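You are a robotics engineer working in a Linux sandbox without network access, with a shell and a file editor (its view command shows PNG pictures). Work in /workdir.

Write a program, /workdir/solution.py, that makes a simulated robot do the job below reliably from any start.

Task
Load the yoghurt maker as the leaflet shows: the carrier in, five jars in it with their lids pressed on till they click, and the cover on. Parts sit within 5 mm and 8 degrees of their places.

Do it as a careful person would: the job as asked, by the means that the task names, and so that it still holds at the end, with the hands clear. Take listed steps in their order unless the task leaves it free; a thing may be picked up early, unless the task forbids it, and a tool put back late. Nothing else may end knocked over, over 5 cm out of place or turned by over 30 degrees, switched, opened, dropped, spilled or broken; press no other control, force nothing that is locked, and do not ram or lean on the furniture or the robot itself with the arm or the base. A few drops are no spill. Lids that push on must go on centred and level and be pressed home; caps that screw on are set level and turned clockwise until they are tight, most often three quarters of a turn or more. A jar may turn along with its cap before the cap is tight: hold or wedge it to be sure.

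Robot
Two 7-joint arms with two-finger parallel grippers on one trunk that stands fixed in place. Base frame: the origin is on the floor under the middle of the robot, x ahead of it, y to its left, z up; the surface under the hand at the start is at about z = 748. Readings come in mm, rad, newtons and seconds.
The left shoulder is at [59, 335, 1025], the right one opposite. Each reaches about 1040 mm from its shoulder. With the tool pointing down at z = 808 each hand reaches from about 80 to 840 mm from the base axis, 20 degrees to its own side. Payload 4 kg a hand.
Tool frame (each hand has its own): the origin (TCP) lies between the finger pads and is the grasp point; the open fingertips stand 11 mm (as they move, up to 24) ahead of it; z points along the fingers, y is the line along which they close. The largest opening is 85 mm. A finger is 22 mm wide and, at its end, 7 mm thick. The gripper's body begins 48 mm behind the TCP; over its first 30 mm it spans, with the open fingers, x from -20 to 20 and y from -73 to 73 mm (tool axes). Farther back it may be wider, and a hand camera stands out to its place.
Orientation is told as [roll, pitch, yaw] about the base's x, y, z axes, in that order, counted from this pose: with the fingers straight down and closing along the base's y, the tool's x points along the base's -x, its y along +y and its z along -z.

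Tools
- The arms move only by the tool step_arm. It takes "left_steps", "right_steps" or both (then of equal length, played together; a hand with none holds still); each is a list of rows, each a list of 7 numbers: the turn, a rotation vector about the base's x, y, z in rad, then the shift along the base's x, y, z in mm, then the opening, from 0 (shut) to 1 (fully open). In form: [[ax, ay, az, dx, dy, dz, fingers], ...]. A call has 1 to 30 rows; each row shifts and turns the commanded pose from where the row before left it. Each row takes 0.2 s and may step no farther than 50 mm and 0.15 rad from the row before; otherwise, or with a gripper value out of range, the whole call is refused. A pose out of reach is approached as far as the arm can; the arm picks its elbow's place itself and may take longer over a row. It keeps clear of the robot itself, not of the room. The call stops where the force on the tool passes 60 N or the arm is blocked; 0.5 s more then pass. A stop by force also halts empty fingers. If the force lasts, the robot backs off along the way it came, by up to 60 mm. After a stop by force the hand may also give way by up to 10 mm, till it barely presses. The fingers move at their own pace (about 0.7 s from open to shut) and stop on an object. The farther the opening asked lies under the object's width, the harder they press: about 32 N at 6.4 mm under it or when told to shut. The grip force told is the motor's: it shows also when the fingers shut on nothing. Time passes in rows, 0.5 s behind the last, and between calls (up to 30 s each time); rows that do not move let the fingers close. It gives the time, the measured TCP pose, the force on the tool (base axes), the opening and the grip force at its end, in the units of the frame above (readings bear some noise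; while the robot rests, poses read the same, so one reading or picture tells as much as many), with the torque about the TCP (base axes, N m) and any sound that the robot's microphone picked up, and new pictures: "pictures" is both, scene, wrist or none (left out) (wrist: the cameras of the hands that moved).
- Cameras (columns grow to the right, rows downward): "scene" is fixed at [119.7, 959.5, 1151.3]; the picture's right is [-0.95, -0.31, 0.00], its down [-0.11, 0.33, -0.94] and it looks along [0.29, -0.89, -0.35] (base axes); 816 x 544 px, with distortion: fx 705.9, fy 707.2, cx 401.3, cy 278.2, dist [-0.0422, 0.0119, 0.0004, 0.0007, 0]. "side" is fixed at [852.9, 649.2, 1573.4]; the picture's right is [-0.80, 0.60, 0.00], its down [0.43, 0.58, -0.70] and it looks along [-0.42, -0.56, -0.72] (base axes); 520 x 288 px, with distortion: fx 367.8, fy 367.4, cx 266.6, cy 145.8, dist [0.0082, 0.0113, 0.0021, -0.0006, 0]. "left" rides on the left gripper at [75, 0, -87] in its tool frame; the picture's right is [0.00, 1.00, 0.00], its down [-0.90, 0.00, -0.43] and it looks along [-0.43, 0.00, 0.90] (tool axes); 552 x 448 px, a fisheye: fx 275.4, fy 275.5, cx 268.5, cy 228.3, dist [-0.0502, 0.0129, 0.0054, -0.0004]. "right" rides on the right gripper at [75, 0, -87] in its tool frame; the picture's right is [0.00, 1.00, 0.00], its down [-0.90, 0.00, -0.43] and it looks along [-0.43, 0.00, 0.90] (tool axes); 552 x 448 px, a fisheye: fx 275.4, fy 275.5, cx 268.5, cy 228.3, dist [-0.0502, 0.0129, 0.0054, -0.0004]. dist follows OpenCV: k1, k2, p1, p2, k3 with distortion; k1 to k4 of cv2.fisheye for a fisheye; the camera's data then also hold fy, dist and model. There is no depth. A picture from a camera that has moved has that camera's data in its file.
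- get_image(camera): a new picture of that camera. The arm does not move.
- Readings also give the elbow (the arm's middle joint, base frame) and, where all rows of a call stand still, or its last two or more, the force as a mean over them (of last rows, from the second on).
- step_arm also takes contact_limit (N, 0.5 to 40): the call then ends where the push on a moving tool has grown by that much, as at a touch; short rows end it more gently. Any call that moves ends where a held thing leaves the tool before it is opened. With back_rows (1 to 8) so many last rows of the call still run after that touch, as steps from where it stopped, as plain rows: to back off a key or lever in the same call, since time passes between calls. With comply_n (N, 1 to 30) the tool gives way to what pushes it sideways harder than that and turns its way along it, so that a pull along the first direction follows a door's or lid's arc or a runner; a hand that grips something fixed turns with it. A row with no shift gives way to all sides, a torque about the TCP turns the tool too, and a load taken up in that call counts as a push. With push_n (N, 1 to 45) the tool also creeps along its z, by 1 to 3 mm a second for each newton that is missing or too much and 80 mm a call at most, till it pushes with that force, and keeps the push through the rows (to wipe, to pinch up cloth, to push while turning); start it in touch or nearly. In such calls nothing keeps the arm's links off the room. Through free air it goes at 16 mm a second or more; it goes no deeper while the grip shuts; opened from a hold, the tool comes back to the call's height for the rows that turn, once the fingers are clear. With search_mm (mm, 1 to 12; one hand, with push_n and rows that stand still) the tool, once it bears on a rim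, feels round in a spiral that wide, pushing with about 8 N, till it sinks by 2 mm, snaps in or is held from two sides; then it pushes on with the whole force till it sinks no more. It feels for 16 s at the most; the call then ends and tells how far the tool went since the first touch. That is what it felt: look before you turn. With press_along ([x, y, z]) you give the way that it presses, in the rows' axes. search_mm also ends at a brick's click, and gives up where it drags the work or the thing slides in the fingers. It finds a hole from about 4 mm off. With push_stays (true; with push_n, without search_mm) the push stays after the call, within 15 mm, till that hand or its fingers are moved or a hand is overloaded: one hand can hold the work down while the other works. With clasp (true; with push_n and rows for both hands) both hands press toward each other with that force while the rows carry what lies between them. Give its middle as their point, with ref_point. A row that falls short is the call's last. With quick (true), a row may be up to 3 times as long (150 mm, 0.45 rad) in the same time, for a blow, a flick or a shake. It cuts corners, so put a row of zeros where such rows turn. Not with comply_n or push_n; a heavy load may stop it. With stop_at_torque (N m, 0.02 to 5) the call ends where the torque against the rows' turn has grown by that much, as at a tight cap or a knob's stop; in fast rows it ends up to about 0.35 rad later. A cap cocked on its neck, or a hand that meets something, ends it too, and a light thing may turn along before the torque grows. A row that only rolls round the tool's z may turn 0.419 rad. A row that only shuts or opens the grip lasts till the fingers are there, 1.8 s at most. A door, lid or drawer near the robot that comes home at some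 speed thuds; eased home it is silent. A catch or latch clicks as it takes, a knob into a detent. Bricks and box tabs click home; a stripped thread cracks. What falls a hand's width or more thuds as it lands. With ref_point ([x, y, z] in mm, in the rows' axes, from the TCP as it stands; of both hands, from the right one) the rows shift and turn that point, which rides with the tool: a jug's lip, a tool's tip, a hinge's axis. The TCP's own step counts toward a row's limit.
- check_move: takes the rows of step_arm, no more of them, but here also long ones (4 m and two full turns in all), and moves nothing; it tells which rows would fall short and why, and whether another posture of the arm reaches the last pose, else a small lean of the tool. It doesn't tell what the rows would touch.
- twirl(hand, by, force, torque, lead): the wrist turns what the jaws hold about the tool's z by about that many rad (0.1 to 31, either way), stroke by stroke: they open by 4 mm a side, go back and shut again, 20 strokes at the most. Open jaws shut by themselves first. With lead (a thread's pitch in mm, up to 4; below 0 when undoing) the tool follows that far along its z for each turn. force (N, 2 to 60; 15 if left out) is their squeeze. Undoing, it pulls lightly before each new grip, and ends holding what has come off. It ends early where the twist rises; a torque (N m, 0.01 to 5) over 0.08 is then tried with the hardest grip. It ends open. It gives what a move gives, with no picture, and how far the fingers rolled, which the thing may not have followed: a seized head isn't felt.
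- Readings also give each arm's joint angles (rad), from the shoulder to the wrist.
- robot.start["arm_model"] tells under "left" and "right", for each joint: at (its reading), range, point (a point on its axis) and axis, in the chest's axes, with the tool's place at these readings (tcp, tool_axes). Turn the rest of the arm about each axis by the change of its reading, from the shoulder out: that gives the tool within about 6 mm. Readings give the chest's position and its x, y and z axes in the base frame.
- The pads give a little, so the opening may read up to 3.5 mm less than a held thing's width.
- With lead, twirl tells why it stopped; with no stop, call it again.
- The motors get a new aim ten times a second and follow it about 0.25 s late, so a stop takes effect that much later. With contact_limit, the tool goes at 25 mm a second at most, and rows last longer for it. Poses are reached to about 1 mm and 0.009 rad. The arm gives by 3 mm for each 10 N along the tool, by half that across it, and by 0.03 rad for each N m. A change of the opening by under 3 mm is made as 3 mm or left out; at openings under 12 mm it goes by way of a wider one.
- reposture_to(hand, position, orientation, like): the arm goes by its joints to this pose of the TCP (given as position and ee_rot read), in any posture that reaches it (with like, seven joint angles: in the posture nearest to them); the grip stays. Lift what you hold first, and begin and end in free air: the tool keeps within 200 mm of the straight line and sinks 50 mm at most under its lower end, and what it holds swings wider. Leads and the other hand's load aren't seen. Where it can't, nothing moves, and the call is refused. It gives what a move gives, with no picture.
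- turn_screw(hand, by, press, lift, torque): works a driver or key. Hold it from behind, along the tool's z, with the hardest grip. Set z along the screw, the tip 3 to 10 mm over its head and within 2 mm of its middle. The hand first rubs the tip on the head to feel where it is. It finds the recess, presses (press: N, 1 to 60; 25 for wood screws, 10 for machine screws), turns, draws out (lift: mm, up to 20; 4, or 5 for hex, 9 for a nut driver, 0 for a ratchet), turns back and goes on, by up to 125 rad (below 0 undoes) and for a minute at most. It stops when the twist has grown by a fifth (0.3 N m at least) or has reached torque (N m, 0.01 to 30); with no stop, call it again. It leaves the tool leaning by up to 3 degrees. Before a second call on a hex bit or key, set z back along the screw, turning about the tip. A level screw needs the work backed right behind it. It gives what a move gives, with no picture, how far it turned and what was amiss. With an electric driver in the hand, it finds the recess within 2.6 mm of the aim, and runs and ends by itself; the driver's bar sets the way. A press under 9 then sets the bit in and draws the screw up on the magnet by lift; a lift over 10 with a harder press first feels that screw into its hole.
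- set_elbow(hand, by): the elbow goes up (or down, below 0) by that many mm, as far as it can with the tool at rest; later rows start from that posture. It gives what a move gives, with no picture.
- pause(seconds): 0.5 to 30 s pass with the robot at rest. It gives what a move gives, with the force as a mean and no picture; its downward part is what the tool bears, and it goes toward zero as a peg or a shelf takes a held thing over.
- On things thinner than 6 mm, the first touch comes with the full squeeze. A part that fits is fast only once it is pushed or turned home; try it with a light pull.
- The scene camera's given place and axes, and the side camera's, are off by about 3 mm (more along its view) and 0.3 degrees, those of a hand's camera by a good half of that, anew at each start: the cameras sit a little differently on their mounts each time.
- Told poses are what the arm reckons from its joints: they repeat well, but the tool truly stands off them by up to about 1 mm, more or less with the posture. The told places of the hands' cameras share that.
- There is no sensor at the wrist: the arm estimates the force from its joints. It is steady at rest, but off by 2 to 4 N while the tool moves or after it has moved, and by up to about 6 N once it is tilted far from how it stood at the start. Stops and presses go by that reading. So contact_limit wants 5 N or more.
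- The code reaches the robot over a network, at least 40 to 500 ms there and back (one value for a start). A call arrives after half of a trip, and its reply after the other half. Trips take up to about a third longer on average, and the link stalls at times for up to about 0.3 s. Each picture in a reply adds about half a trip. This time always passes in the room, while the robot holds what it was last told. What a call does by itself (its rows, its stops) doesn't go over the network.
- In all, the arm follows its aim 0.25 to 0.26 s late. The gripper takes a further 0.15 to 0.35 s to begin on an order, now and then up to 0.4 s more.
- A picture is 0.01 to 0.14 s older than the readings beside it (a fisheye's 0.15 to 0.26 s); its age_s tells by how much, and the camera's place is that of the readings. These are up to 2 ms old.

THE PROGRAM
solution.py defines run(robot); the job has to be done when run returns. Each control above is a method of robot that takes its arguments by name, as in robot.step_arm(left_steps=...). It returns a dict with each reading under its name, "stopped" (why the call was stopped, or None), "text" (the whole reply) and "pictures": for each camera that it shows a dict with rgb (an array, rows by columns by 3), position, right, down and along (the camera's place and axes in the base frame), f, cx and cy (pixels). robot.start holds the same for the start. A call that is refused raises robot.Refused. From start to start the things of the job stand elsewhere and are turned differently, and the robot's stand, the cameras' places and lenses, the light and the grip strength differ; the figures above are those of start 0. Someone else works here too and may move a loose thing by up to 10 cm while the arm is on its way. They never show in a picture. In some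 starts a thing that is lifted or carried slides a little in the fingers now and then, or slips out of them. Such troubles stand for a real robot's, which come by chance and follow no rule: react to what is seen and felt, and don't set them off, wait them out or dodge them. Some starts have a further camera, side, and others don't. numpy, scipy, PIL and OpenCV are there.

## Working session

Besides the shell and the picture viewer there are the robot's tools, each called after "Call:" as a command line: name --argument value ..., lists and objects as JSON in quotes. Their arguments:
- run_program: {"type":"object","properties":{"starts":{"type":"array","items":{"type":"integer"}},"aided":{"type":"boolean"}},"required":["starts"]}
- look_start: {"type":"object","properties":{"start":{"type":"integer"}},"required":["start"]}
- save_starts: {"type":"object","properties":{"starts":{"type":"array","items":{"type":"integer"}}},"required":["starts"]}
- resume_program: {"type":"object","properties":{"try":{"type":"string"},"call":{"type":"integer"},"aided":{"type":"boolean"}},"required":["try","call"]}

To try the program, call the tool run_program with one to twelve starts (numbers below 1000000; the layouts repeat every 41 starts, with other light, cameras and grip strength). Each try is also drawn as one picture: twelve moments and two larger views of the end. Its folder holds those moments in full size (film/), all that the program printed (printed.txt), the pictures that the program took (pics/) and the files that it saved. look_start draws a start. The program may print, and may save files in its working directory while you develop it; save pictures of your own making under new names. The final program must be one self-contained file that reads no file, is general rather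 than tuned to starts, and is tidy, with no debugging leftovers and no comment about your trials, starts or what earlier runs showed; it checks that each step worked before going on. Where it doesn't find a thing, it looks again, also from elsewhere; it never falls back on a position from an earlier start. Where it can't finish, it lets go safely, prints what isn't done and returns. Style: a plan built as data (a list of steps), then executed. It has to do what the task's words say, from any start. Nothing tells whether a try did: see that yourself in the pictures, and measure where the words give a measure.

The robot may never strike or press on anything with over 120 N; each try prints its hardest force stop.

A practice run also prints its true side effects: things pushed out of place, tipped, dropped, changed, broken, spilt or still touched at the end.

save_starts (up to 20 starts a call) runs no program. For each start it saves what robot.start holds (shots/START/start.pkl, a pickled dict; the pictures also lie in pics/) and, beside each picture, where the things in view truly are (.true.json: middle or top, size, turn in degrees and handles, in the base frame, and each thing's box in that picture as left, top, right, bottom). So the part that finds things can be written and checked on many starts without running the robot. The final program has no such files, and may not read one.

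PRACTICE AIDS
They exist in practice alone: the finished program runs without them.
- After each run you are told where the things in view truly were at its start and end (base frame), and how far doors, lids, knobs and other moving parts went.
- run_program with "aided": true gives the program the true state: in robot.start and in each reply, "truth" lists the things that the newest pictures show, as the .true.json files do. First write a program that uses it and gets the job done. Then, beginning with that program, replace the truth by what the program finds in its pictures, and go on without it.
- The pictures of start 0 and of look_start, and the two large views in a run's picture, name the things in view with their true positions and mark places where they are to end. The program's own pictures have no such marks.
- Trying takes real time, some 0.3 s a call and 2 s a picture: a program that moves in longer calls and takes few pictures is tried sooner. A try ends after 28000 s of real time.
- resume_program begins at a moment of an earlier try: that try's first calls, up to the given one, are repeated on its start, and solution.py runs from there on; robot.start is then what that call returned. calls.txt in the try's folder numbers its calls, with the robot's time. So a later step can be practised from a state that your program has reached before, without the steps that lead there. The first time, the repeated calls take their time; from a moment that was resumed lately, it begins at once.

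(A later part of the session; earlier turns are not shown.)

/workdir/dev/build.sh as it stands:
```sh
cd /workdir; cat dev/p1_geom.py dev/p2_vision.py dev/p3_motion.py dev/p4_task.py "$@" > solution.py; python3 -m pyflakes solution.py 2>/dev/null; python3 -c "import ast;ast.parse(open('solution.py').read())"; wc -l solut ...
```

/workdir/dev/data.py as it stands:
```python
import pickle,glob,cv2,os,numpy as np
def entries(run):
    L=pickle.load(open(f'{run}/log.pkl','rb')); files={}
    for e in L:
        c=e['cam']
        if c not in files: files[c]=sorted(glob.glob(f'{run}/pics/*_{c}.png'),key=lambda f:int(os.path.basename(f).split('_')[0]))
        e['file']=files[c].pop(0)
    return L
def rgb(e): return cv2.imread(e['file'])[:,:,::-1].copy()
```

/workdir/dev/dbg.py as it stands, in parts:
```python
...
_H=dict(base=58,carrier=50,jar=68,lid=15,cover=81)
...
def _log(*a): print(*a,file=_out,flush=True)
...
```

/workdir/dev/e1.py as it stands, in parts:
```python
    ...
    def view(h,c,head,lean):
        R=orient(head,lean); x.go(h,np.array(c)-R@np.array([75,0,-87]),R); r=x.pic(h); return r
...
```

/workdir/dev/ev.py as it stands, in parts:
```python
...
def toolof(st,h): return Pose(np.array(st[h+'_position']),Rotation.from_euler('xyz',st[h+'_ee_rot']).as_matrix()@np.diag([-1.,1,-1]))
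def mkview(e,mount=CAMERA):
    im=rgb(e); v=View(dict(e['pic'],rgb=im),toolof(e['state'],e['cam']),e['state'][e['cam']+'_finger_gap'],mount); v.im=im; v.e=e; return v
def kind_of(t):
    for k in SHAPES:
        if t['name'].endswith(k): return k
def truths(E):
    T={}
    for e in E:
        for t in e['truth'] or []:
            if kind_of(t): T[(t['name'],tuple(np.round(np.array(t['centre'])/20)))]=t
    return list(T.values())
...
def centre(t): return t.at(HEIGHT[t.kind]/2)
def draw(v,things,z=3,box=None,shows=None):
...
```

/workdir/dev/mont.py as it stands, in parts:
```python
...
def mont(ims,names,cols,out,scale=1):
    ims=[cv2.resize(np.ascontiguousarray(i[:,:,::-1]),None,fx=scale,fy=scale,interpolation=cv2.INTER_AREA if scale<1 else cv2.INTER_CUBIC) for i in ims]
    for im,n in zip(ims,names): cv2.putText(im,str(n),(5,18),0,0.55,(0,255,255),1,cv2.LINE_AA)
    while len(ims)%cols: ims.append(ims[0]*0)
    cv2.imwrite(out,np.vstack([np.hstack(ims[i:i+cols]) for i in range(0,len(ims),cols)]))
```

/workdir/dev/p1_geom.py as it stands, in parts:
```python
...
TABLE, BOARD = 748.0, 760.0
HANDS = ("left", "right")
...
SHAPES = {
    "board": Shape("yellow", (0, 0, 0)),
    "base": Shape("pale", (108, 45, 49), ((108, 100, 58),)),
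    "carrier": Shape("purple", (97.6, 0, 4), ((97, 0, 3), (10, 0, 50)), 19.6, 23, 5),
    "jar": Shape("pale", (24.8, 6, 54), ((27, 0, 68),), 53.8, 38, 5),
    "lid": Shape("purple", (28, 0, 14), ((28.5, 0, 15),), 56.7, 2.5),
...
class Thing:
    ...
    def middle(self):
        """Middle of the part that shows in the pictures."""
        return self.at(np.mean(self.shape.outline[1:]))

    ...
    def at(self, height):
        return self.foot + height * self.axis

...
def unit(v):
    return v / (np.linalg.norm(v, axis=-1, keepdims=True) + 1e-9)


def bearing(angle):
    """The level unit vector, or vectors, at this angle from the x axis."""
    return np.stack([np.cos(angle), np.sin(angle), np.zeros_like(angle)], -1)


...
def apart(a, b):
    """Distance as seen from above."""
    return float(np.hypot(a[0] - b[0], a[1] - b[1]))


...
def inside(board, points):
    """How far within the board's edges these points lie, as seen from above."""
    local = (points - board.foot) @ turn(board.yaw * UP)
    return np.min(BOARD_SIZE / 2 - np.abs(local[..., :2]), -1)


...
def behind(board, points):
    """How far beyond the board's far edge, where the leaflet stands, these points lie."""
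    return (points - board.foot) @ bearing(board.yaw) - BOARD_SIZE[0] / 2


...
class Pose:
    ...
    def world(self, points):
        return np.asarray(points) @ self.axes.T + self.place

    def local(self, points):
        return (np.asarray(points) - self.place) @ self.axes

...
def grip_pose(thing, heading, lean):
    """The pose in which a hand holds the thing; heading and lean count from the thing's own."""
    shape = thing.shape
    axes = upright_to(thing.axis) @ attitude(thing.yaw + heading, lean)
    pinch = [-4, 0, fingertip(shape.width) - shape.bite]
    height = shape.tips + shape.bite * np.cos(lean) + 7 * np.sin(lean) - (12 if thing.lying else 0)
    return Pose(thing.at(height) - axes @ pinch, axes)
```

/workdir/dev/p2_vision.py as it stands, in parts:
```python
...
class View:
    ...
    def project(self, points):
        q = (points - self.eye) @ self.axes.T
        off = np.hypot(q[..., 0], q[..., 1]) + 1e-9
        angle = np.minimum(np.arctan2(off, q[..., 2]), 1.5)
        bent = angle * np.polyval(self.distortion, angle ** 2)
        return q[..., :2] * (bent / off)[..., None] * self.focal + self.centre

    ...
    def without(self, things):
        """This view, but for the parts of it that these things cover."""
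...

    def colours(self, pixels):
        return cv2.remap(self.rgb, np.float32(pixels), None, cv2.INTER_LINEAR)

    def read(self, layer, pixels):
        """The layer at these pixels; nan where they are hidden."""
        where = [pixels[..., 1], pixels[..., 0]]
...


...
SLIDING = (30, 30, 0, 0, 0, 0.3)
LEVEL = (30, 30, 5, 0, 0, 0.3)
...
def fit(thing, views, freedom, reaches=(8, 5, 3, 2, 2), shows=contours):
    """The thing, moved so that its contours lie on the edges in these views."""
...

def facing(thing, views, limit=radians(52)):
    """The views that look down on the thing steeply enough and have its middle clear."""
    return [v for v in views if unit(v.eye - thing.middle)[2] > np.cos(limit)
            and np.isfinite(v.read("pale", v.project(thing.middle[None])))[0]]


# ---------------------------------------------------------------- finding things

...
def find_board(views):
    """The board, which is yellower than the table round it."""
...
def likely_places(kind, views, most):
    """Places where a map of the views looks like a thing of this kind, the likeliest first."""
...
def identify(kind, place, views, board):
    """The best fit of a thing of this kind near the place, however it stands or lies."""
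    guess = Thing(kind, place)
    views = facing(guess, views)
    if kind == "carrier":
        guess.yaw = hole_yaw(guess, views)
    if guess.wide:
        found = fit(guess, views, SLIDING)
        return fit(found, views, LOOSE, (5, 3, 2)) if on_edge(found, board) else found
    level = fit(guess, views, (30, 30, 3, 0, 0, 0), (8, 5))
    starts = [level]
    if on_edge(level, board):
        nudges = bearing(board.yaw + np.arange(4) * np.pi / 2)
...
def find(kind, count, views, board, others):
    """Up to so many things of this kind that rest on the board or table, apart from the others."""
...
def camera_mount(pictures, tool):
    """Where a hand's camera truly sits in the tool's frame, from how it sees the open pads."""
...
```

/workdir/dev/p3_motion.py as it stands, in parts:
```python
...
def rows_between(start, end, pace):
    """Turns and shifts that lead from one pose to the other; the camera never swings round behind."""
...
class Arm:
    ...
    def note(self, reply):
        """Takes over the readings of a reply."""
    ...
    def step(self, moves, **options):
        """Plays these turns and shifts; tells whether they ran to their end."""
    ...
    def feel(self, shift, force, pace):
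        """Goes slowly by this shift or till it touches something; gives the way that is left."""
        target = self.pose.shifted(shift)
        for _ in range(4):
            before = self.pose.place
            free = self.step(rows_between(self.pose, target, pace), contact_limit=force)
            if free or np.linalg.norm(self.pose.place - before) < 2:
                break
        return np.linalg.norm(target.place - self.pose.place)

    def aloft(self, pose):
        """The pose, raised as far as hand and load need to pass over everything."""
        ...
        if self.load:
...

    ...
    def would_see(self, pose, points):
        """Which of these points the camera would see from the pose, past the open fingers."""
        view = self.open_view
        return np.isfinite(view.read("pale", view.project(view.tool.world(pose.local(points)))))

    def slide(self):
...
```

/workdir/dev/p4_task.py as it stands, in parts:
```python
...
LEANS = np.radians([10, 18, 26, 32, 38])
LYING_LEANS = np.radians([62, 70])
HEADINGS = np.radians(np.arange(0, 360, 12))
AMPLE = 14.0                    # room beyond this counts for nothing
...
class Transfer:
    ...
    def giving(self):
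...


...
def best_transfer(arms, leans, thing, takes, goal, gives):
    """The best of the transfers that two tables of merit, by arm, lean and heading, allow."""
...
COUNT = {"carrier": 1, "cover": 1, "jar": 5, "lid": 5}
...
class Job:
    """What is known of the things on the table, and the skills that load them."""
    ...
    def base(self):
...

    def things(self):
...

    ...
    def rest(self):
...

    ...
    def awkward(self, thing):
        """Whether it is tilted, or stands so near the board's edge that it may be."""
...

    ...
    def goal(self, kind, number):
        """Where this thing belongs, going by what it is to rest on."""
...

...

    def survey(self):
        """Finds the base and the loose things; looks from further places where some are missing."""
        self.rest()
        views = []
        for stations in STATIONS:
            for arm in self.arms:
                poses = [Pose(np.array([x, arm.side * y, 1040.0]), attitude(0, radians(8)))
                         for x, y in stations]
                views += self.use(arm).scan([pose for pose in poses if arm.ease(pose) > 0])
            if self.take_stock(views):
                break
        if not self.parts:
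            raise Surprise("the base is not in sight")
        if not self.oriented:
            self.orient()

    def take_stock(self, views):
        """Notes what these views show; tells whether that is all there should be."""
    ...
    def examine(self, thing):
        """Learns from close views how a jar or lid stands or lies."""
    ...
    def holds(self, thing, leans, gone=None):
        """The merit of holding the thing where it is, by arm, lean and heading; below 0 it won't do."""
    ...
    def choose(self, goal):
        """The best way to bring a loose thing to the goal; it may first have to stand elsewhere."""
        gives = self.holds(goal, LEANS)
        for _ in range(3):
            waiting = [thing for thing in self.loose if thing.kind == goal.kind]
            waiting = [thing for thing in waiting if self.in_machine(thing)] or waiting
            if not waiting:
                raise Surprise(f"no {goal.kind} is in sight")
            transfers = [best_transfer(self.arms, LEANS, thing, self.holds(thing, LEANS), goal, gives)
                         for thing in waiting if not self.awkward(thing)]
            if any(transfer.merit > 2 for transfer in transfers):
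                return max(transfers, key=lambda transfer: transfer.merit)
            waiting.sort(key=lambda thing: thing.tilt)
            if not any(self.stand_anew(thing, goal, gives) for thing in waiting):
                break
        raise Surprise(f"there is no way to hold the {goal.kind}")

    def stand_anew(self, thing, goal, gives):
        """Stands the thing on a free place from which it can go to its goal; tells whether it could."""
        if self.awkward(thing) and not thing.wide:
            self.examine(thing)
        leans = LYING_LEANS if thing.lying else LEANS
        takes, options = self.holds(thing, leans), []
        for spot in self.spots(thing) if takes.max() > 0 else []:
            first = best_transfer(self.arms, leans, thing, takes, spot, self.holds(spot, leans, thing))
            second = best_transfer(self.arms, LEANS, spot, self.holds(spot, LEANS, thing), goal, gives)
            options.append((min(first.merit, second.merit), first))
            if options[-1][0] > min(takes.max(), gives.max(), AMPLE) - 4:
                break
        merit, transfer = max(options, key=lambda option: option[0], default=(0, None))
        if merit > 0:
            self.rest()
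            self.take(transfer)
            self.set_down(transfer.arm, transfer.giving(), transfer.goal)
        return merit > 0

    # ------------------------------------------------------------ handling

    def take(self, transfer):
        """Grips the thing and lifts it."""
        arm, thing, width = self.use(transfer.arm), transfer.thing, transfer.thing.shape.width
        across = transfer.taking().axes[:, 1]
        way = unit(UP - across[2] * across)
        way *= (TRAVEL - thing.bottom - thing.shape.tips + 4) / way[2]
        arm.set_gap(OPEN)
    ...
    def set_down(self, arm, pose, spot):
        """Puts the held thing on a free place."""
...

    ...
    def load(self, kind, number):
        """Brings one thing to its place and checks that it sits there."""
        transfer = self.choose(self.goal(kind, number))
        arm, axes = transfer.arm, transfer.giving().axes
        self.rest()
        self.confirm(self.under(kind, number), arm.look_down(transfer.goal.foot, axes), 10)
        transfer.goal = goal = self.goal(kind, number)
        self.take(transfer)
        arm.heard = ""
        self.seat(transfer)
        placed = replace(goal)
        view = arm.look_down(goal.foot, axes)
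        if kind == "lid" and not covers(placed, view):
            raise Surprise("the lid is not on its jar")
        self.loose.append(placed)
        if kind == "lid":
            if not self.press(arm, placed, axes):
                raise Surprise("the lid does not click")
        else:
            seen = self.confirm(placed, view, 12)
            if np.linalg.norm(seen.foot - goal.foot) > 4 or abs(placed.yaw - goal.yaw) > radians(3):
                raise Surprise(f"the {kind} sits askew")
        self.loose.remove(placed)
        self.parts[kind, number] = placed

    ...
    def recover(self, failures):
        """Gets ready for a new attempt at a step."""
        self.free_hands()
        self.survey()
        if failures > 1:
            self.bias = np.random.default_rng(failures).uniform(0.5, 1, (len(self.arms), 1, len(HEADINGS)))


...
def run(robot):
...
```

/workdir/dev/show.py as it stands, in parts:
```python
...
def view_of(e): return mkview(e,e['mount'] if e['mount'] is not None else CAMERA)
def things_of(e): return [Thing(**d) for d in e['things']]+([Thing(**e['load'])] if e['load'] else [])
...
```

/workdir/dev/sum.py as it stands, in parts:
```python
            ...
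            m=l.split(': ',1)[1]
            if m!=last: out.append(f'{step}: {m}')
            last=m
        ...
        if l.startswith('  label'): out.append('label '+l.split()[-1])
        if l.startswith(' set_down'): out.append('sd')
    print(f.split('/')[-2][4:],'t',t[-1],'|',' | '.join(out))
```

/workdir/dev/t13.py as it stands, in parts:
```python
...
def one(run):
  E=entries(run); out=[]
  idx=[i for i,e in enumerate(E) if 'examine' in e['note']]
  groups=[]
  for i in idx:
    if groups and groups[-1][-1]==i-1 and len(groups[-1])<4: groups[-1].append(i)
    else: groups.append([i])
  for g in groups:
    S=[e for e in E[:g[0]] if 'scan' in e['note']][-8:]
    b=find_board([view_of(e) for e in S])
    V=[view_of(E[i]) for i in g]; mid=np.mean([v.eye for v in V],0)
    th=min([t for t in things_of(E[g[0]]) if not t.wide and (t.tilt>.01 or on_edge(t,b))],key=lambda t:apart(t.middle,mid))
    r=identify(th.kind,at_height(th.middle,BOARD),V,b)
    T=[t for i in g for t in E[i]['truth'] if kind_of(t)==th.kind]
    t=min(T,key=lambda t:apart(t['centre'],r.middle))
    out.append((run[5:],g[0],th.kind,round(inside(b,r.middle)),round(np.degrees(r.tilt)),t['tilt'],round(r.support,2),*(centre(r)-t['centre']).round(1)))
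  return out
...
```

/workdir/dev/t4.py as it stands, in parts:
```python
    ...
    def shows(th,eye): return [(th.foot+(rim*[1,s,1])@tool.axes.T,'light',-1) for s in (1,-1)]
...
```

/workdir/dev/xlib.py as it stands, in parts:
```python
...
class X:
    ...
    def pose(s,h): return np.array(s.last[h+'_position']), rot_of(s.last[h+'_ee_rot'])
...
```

```bash
cd /workdir && sed -i 's/ and (t.tilt>.01 or on_edge(t,b))\],key/],key/' dev/t13.py && time python3 dev/t13.py 'runs/01[012]_*'
cat > dev/t14.py <<'E'
# first survey of each run against the truth
from show import *
import glob
from multiprocessing import Pool
def one(run):
  E=entries(run); S=[]
  for e in E:
    if 'scan' in e['note']: S.append(e)
    elif S: break
  S=S[:8]; ms={h:camera_mount([dict(x['pic'],rgb=rgb(x)) for x in S if x['cam']==h],toolof([x for x in S if x['cam']==h][-1]['state'],h)) for h in HANDS}
  V=[mkview(e,ms[e['cam']]) for e in S]; T=truths(S); b=find_board(V); others=[]; out=[]
  for k,n in (('base',1),*COUNT.items()):
    F=find(k,n,V,b,others); others+=F
    if len(F)<n: out.append((run[5:],k,'MISSING',n-len(F)))
    for f in F:
      t=min([t for t in T if kind_of(t)==k],key=lambda t:np.linalg.norm(centre(f)-t['centre'])); d=centre(f)-t['centre']
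      out.append((run[5:],k,round(inside(b,f.middle)),round(np.degrees(f.tilt)),t['tilt'],round(f.support,2),*d.round(1)))
  return out
if __name__=='__main__':
  R=sum(Pool(2).map(one,sorted(glob.glob(sys.argv[1]))),[])
  for k in SHAPES:
    s=[r[5] for r in R if r[1]==k and len(r)>4]
    if s: print(k,len(s),np.percentile(s,[0,10,50]).round(2))
  for r in R:
    if len(r)==4 or r[5]<.52 or abs(r[3]-r[4])>5 or max(map(abs,r[6:]))>4: print(*r)
E
time python3 dev/t14.py 'runs/01[012]_*'
```

```text
66 support pct [0.5  0.59 0.69]
010_start9 89 lid -9 18 21 0.71 -0.6 2.3 -1.1
011_start7 49 jar 4 0 0 0.54 -1.1 0.1 0.0
012_start19 39 jar -57 90 90 0.51 1.5 -0.3 1.0
012_start3 44 jar 8 0 0 0.5 -0.5 0.1 0.0
base 26 [0.57 0.6  0.65]
carrier 26 [0.73 0.79 0.82]
jar 130 [0.53 0.6  0.67]
lid 130 [0.63 0.7  0.81]
cover 26 [0.69 0.72 0.78]
012_start16 jar -2 12 0 0.65 0.8 6.4 -7.2
real	0m19.790s
user	0m33.941s
sys	0m2.343s

real	0m47.637s
user	1m26.313s
sys	0m2.470s
```

```bash
cd /workdir && cat > dev/t15.py <<'E'
from show import *
import glob, dataclasses
from multiprocessing import Pool
OUT=[(108,47,51),(108,45,49),(108,46,50),(108,45,51),(108,46,52),(108,44,52)]
def one(run):
  E=entries(run); res=[]
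  # the last survey and the views down on the base
  S=[e for e in E if 'scan' in e['note']][-8:]
  V=[view_of(e) for e in S]; t=[t for t in truths(S) if kind_of(t)=='base'][0]
  T=Thing('base',np.array([*t['centre'][:2],760.]))
  D=[e for e in E if 'look_down' in e['note'] and e['mount'] is not None and apart(toolof(e['state'],e['cam']).world(e['mount']),T.foot)<8]
  D=[(view_of(e).without([x for x in things_of(e) if not x.wide and x.top>812])) for e in (D[0],D[-2])]
  for o in OUT:
    SHAPES['base']=dataclasses.replace(SHAPES['base'],outline=o)
    r=fit(T,facing(T,V),SLIDING); row=[r.support,apart(r.foot,T.foot)]
    for v in D:
      r=fit(T,[v],LEVEL); row+=[r.support,apart(r.foot,T.foot),r.foot[2]-760]
    res.append(row)
  return res
if __name__=='__main__':
  R=np.array(Pool(2).map(one,[r for r in sorted(glob.glob('runs/01[012]_*')) if r!='runs/011_start2']))
  for i,o in enumerate(OUT): print(o,'min',R[:,i,[0,2,5]].min(0).round(2),'mean',R[:,i].mean(0).round(2),'max err',R[:,i,[1,3,6]].max(0).round(1))
E
python3 dev/t15.py
cat > dev/t16.py <<'E'
from show import *
import glob
from multiprocessing import Pool
def one(run):
  E=entries(run); out=[]
  sc=[i for i,e in enumerate(E) if 'scan' in e['note']]
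  for S in ([E[i] for i in sc[:8]],[E[i] for i in sc[-8:]] if len(sc)>8 else []):
    if not S: continue
    ms={h:camera_mount([dict(x['pic'],rgb=rgb(x)) for x in S if x['cam']==h],toolof([x for x in S if x['cam']==h][-1]['state'],h)) for h in HANDS}
    V=[mkview(e,ms[e['cam']]) for e in S]; T=truths(S); b=find_board(V)
    for k,n in (('base',1),*COUNT.items()):
      for p in likely_places(k,V,2*n+2):
        f=identify(k,p,V,b)
        d=min([np.linalg.norm(centre(f)-t['centre']) for t in T if kind_of(t)==k])
        crowded=any(apart(f.middle,t['centre'])<SHAPES[kind_of(t)].solid[0][0]+15 for t in T if kind_of(t)==k or kind_of(t) in('base','carrier','cover') and k in('jar','lid') or kind_of(t)=='base')
        if d>15 and not crowded and TABLE-3<f.bottom<BOARD+3 and behind(b,f.middle)<30: out.append((round(f.support,2),k,run[5:],f.foot.round(),round(np.degrees(f.tilt))))
  return out
if __name__=='__main__':
  R=sum(Pool(2).map(one,sorted(glob.glob(sys.argv[1]))),[])
  for k in SHAPES:
    for r in sorted([r for r in R if r[1]==k],key=lambda r:-r[0])[:3]: print(*r)
E
python3 dev/t16.py 'runs/01[012]_*'
```

```text
(108, 47, 51) min [0.52 0.91 0.88] mean [ 0.66  1.22  0.96  0.96 -2.07  0.93  0.91 -2.08] max err [2.3 2.  2.2]
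(108, 45, 49) min [0.5  0.91 0.88] mean [ 0.66  1.14  0.96  0.96 -0.08  0.93  0.9  -0.09] max err [2.4 2.  2.2]
(108, 46, 50) min [0.53 0.91 0.88] mean [ 0.67  1.19  0.96  0.96 -1.07  0.93  0.91 -1.08] max err [2.4 2.  2.2]
(108, 45, 51) min [0.55 0.91 0.88] mean [ 0.67  1.2   0.96  0.96 -2.07  0.93  0.91 -2.08] max err [2.3 2.  2.2]
(108, 46, 52) min [0.53 0.91 0.88] mean [ 0.64  1.17  0.96  0.96 -3.07  0.93  0.91 -3.07] max err [2.4 2.  2.2]
(108, 44, 52) min [0.52 0.91 0.88] mean [ 0.64  1.17  0.96  0.96 -3.07  0.93  0.91 -3.07] max err [2.7 2.  2.2]
0.39 base 012_start14 [598. 328. 760.] 0
0.36 base 012_start14 [598. 330. 760.] 0
0.34 base 010_start44 [685. 383. 760.] 0
0.17 carrier 012_start14 [ 479. -179.  760.] 0
0.08 carrier 012_start13 [ 472. -322.  762.] 3
0.07 carrier 010_start0 [323. -20. 757.] 6
0.43 jar 012_start20 [391. 647. 775.] 90
0.42 jar 010_start44 [392. 696. 775.] 90
0.42 jar 012_start12 [392. 648. 775.] 90
0.14 cover 011_start4 [ 633. -281.  760.] 0
0.14 cover 012_start15 [ 677. -226.  760.] 0
0.13 cover 012_start14 [576. -95. 760.] 0
```

```bash
cd /workdir && grep -h "stock base" runs/012_*/dev.txt | awk '{print $6}' | tr '\n' ' '; echo; grep -h "stock base" runs/011_*/dev.txt | awk '{print $6}' | tr '\n' ' '; cat > dev/t17.py <<'E'
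from show import *
E=entries('runs/012_start20'); S=[e for e in E if 'scan' in e['note']][:8]
V=[view_of(e) for e in S]; b=find_board(V)
f=identify('jar',np.array([391,620,760.]),V,b); print(f)
g=Thing('base',np.array([631,-28,760.]))
ims=[draw(v,[f],z=2) for v in facing(f,V)][:2]+[draw(v,[g],z=2) for v in facing(g,V)][:2]
mont(ims,['']*len(ims),2,'v/s.png',0.7)
E
python3 dev/t17.py
```

```text
s0.73 s0.66 s0.65 s0.65 s0.65 s0.65 s0.81 s0.63 s0.63 s0.75 s0.57 s0.57 s0.62 s0.62 s0.62 s0.62 s0.62 s0.62 s0.62 s0.61 s0.61 s0.63 s0.63 s0.78 s0.65 
s0.54 s0.54 s0.60 s0.64 s0.64 s0.64 s0.69 s0.69 s0.79 s0.79 s0.79 s0.76 s0.76 s0.63 s0.63 s0.76 s0.76 s0.69 s0.69 Thing(kind='jar', foot=array([422.16582399, 625.27604877, 775.        ]), axis=array([-0.26838851,  0.96331075,  0.        ]), yaw=np.float64(-0.5136783837671554), support=np.float64(0.17240739595206014), misses=0)
```

View /workdir/v/s.png

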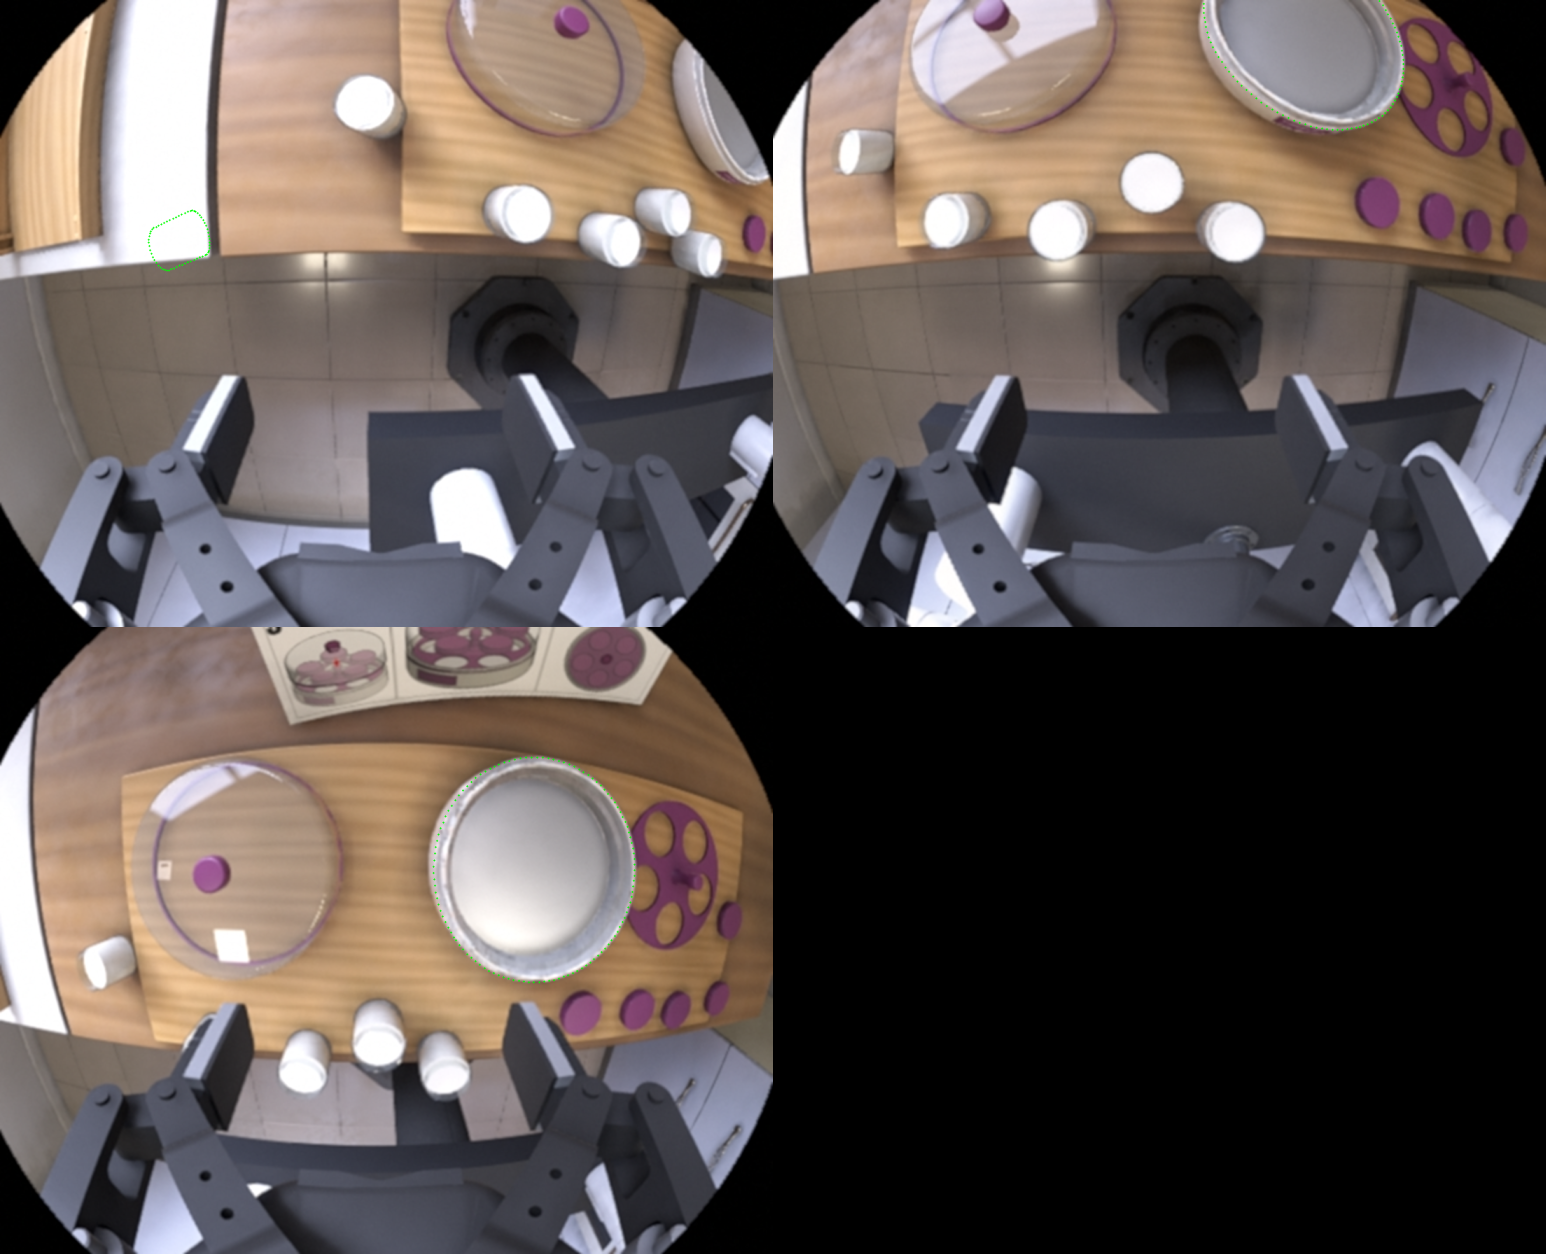

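```bash
cd /workdir && sed -i 's/^OUT=.*/OUT=[(108,l,49) for l in (2,8,14,20,30,45)]/' dev/t15.py && python3 dev/t15.py
```

```text
(108, 2, 49) min [0.46 0.91 0.88] mean [ 0.58  1.21  0.96  0.96 -0.08  0.93  0.9  -0.09] max err [2.7 2.  2.2]
(108, 8, 49) min [0.53 0.91 0.88] mean [ 0.66  1.09  0.96  0.96 -0.08  0.93  0.9  -0.09] max err [2.4 2.  2.2]
(108, 14, 49) min [0.54 0.91 0.88] mean [ 0.66  1.22  0.96  0.96 -0.08  0.93  0.9  -0.09] max err [2.6 2.  2.2]
(108, 20, 49) min [0.48 0.91 0.88] mean [ 0.6   1.28  0.96  0.96 -0.08  0.93  0.9  -0.09] max err [3.2 2.  2.2]
(108, 30, 49) min [0.46 0.91 0.88] mean [ 0.58  1.33  0.96  0.96 -0.08  0.93  0.9  -0.09] max err [3.4 2.  2.2]
(108, 45, 49) min [0.5  0.91 0.88] mean [ 0.66  1.14  0.96  0.96 -0.08  0.93  0.9  -0.09] max err [2.4 2.  2.2]
```

```bash
cd /workdir && python3 - <<'E'
def sub(f,a,b):
    s=open(f).read(); assert s.count(a)==1,(f,a,s.count(a)); open(f,'w').write(s.replace(a,b))
v='dev/p2_vision.py'
s=open(v).read(); a=s.index('def facing('); b=s.index('# ---------------------------------------------------------------- finding')
s=s[:a]+'''def facing(thing, views):
    """The views that look down on the thing and have its middle clear, the steepest first."""
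    def steepness(view):
        return unit(view.eye - thing.middle)[2]

    clear = [view for view in views if view.shows(thing.middle[None])[0] and steepness(view) > 0.61]
    return sorted(clear, key=steepness, reverse=True)


'''+s[b:]
open(v,'w').write(s)
sub(v,'''    def colours(self''','''    def shows(self, points):
        return np.isfinite(self.read("pale", self.project(points)))

    def colours(self''')
sub(v,'''    views = facing(guess, views)
''','''    views = facing(guess, views)[:2 if kind == "base" else None]
''')
sub('dev/p3_motion.py','''        view = self.open_view
        return np.isfinite(view.read("pale", view.project(view.tool.world(pose.local(points)))))
''','''        return self.open_view.shows(self.open_view.tool.world(pose.local(points)))
''')
t='dev/p4_task.py'
sub(t,'''    def survey(self):''','''    def survey(self, thorough=False):''')
sub(t,'''            if self.take_stock(views):
''','''            if self.take_stock(views) and not thorough:
''')
sub(t,'''        self.survey()
        if failures''','''        self.survey(thorough=failures > 2)
        if failures''')
E
sed -i 's/facing(T,V),SLIDING/facing(T,V)[:2],SLIDING/; s/^OUT=.*/OUT=[(108,l,49) for l in (8,11,14,45)]/' dev/t15.py && python3 dev/t15.py; python3 dev/t16.py 'runs/012_*' | grep base
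```

```text
(108, 8, 49) min [0.58 0.91 0.88] mean [ 0.73  1.21  0.96  0.96 -0.08  0.93  0.9  -0.09] max err [2.5 2.  2.2]
(108, 11, 49) min [0.59 0.91 0.88] mean [ 0.74  1.23  0.96  0.96 -0.08  0.93  0.9  -0.09] max err [2.6 2.  2.2]
(108, 14, 49) min [0.57 0.91 0.88] mean [ 0.74  1.24  0.96  0.96 -0.08  0.93  0.9  -0.09] max err [2.7 2.  2.2]
(108, 45, 49) min [0.53 0.91 0.88] mean [ 0.73  1.19  0.96  0.96 -0.08  0.93  0.9  -0.09] max err [2.8 2.  2.2]
0.44 base 012_start14 [597. 330. 760.] 0
0.43 base 012_start14 [598. 328. 760.] 0
0.41 base 012_start12 [649. 289. 760.] 0
```

```bash
cd /workdir && sed -i 's/(108, 45, 49)/(108, 11, 49)/' dev/p1_geom.py && cat > dev/t18.py <<'E'
from ev import *
class R: start=pickle.load(open('shots/0/start.pkl','rb'))
j=Job(R); j.board=Thing('board',np.array([590,40,760.])); j.parts['base',0]=Thing('base',np.array([640,40,760.]))
print('mouth az:',*range(0,360,30))
for p in ((450,130),(450,300),(470,440),(600,560),(620,300),(380,300),(700,480),(450,-200)):
    row=[]
    for az in range(0,360,30):
        ax=bearing(radians(az)); lvl=760 if inside(j.board,np.array([*p,0.]))>0 else 748
        t=Thing('jar',np.array([*p,lvl+27.])-30*ax,ax,radians(az))
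        h=j.holds(t,LYING_LEANS); row.append(h.max())
    print(p,np.round(row).clip(-9).astype(int))
E
python3 dev/t18.py; grep -h "examined jar" runs/01*/dev.txt | grep "tilt 9" | cut -c1-45
```

```text
mouth az: 0 30 60 90 120 150 180 210 240 270 300 330
(450, 130) [15 14 12 12 14  8  0  3 10 14 15 15]
(450, 300) [15 15 14 10  2  5  0  0  5 13 14 15]
(470, 440) [15 15 15 14  7  0  0  0  0  7 14 15]
(600, 560) [ 4 -9 14 14  9  1  0  0  0  5 14 14]
(620, 300) [-9 14 14 10  2  0  0  0  4 12 14 14]
(380, 300) [10 14 14  9  3  0  0  0  6 13 14 14]
(700, 480) [-9 -9  4 14  6  0 -1 -1  0  7 -1 -1]
(450, -200) [15 15 15 14  8  1  0  9 14  6 14 14]
  examined jar [-0.05 1.00 0.00] err [-2.0 0.
  examined jar [-0.10 1.00 0.00] err [-0.3 -0
  examined jar [-0.10 1.00 0.00] err [0.1 -0.
  examined jar [0.01 1.00 0.00] err [-1.2 -0.
  examined jar [-0.03 1.00 0.00] err [1.5 -0.
```

```bash
cd /workdir && for f in runs/01*/dev.txt; do grep -B3 -h "!! note" $f | cut -c1-150 | sed 's/q\[[^]]*\]//; s/F\[[^]]*\]//' | grep -v "!!" | tail -n +2; done | head -40; grep -B12 -A3 "slide 3.8" runs/012_start20/dev.txt | cut -c1-150 | sed 's/q\[[^]]*\]//'
```

```text
    #259 t560 step r n1  [368.5 23.4 784.7]  gap 56.0   
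    #260 t562 step r n5  [368.2 23.3 888.2]  gap 0.0  stopped in row 4 (right hand): the held thing left the
    #280 t505 step r n1  [373.8 206.3 820.9]  gap 54.0   
    #281 t506 step r n5  [373.8 205.8 935.7]  gap 27.6  stopped in row 5 (right hand): the held thing left th
    #179 t320 step l n1  [427.2 398.1 820.8]  gap 53.0   
    #180 t322 step l n5  [426.9 397.6 936.8]  gap 42.9  stopped in row 5 (left hand): the held thing left the
    #155 t328 step l n1  [416.9 288.1 819.7]  gap 54.0   
    #156 t330 step l n6  [416.8 287.5 945.4]  gap 27.7  stopped in row 6 (left hand): the held thing left the
--
    #235 t483 step l n2  [417.4 441.9 820.2]  gap 70.3   
    #236 t486 step l n1  [417.1 441.9 820.3]  gap 53.5   
    #237 t488 step l n6  [417.2 442.2 941.4]  gap 0.0  stopped in row 5 (left hand): the held thing left the 
 seat
    #265 t544 step l n20  [558.8 -156.6 908.8]  gap 1.9  stopped in row 6 (left hand): the held thing left the 
    #410 t805 step l n1  [627.9 271.1 848.7]  gap 31.3   
    #411 t806 step l n6  [628.1 272.0 937.4]  gap 0.0  stopped in row 4 (left hand): the held thing left the
    #220 t447 step r n24 {'contact_limit': 10} [454.8 -223.2 784.7] F[-2 -2 3] gap 73.1   
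  fit confirm<take lid pic51 s0.81 moved [0.3 -0.1 0.0] err [-0.0 0.5 0.5] tilt 0/0
    #222 t448 step r n2  [454.2 -224.8 784.8] F[-1 -2 2] gap 73.1   
    #223 t450 step r n1  [454.2 -225.1 785.0] F[-2 -2 2] gap 56.4   
    #224 t452 step r n6  [454.7 -224.5 909.7] F[-2 -2 0] gap 56.1   
 seat
    #225 t455 step r n11  [680.4 -67.6 909.7] F[-2 -3 0] gap 56.1   
    #226 t457 step r n4 {'contact_limit': 10} [680.1 -68.0 890.9] F[-2 -2 3] gap 56.1   
    #227 t458 step r n2  [680.5 -69.0 891.0] F[-2 -2 2] gap 56.1   
    #228 t462 step r n16 {'contact_limit': 7} [680.6 -69.4 871.4] F[-1 -2 4] gap 56.1  stopped in row 14 (right hand):
    #229 t463 step r n7 {'contact_limit': 7} [680.8 -69.2 871.4] F[-0 -2 3] gap 56.1  stopped in row 5 (right hand): C
  inhand pic52 lid err [0.2 0.5 4.9] tilt 0/2
  slide 3.8
  let go at [683.2 -61.5 846.4]
    #231 t465 step r n1  [680.4 -69.2 870.1] F[-0 -2 2] gap 66.0   
    #232 t466 step r n2  [680.4 -68.7 900.8] F[-1 -1 2] gap 66.0   
```

```bash
cd /workdir && python3 - <<'E'
def sub(f,a,b):
    s=open(f).read(); assert s.count(a)==1,(f,a,s.count(a)); open(f,'w').write(s.replace(a,b))
t='dev/p4_task.py'
sub(t,'''LYING_LEANS = np.radians([62, 70])
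''','''RAISING_LEANS = np.radians([62, 70])     # to stand a lying jar up
TURNING_LEANS = np.radians([90, -90])    # to lay it down another way round
''')
s=open(t).read(); a=s.index('    def stand_anew('); b=s.index('    # ------------------------------------------------------------ handling')
s=s[:a]+'''    def make_way(self, thing, goal, gives):
        """Moves the thing to a free place from which it can go on to its goal; tells whether it could."""
        def to_goal(spot):
            return best_transfer(self.arms, LEANS, spot, self.holds(spot, LEANS, thing), goal, gives).merit

        def to_stand(spot):
            return self.holds(spot, RAISING_LEANS, thing).max()

        if self.awkward(thing) and not thing.wide:
            self.examine(thing)
        spots = self.spots(thing)
        if not thing.lying:
            return self.shift(thing, LEANS, spots, to_goal)
        laid = [Thing("jar", spot.at(thing.radius) - 30 * bearing(yaw), bearing(yaw), yaw)
                for spot in spots for yaw in (-1.0, 1.0)]
        return (self.shift(thing, RAISING_LEANS, spots, to_goal)
                or self.shift(thing, TURNING_LEANS, laid, to_stand))

    def shift(self, thing, leans, spots, onward):
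        """Moves the thing to one of the spots with a good merit for going on; tells whether it could."""
        takes, options = self.holds(thing, leans), []
        for spot in spots if takes.max() > 0.5 else []:
            transfer = best_transfer(self.arms, leans, thing, takes, spot, self.holds(spot, leans, thing))
            options.append((min(transfer.merit, onward(spot)), transfer))
            if options[-1][0] > min(takes.max(), 9) - len(options) / 4 and options[-1][0] > 0.5:
                break
        merit, transfer = max(options, key=lambda option: option[0], default=(0, None))
        if merit > 0.5:
            self.rest()
            self.take(transfer)
            self.set_down(transfer.arm, transfer.giving(), transfer.goal)
        return merit > 0.5

'''+s[b:]
s=s.replace('self.stand_anew(','self.make_way(').replace('''        for _ in range(3):
            waiting = [''','''        for _ in range(4):
            waiting = [''')
open(t,'w').write(s)
sub('dev/p1_geom.py','7 * np.sin(lean) - (12','7 * abs(np.sin(lean)) - (12')
E
cat > dev/inject.py <<'E'


# ---- fault injection: lets go of things while they are carried ----
_rng=np.random.default_rng()
_state=dict(armed=False,done=set(),kinds=KINDS_,p=P_)
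_seat=Job.seat
def _seat2(j,t):
    key=(t.goal.kind,len(j.parts))
    if key not in _state['done'] and t.goal.kind in _state['kinds'] and _rng.random()<_state['p']:
        _state['done'].add(key); arm=t.arm
        rows=rows_between(arm.pose,arm.aloft(t.giving()),30); share=_rng.uniform(*SHARE_); r=int(share*len(rows))
        R=[[*map(float,m),0.0 if i<r-1 else 1.0] for i,m in enumerate(rows[:r+3])][-30:]
        if len(rows[:r+3])>30: arm.step(rows[:r+3][:-30])
        arm.robot.step_arm(**{arm.hand+'_steps':R})
        rep=arm.robot.step_arm(**{arm.hand+'_steps':[[0,0,0,0,0,10,1.0]]*3+[[0,0,0,0,0,0,0.0]]})
        im=arm.robot.get_image(camera='scene')
        c=min([x for x in im['truth'] if x['name'].endswith(t.goal.kind) and all(apart(x['centre'],o.middle)>6 or abs(x['centre'][2]-o.at(_H[o.kind]/2)[2])>6 for o in j.things() if o.kind==t.goal.kind)],key=lambda x:apart(x['centre'],arm.pose.place),default=None) if im.get('truth') else None
        _log(f"  DROP {t.goal.kind} share {share:.2f}",c and (c['centre'],c['tilt'],'from base',round(apart(c['centre'],j.base.foot))))
        arm.note(rep)
    return _seat(j,t)
Job.seat=_seat2
E
cat > dev/inj.sh <<'E'
# usage: inj.sh "('jar','lid')" p "(0,1)"
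cd /workdir; sed "s/KINDS_/$1/; s/P_)/$2)/; s/SHARE_/$3/" dev/inject.py > /tmp/inject.py; sh dev/build.sh dev/dbg.py /tmp/inject.py
E
sh dev/inj.sh "('carrier','jar','lid','cover')" 0.6 "(0.0,0.8)"
sed -i "s/        if l.startswith(' set_down'): out.append('sd')/        if l.startswith(' set_down'): out.append('sd')\n        if l.startswith('  DROP'): out.append('\\\\n   '+l.strip().replace('.0,',',').replace('.0]',']').replace(\"'from base', \",'r'))/" dev/sum.py; sed -i "s/            if m!=last: out.append/            if m!=last and not('slipped' in m and out and 'DROP' in out[-1]) and (not out or out[-1]!=f'{step}: {m}'): out.append/" dev/sum.py
```

```text
1338 solution.py
```

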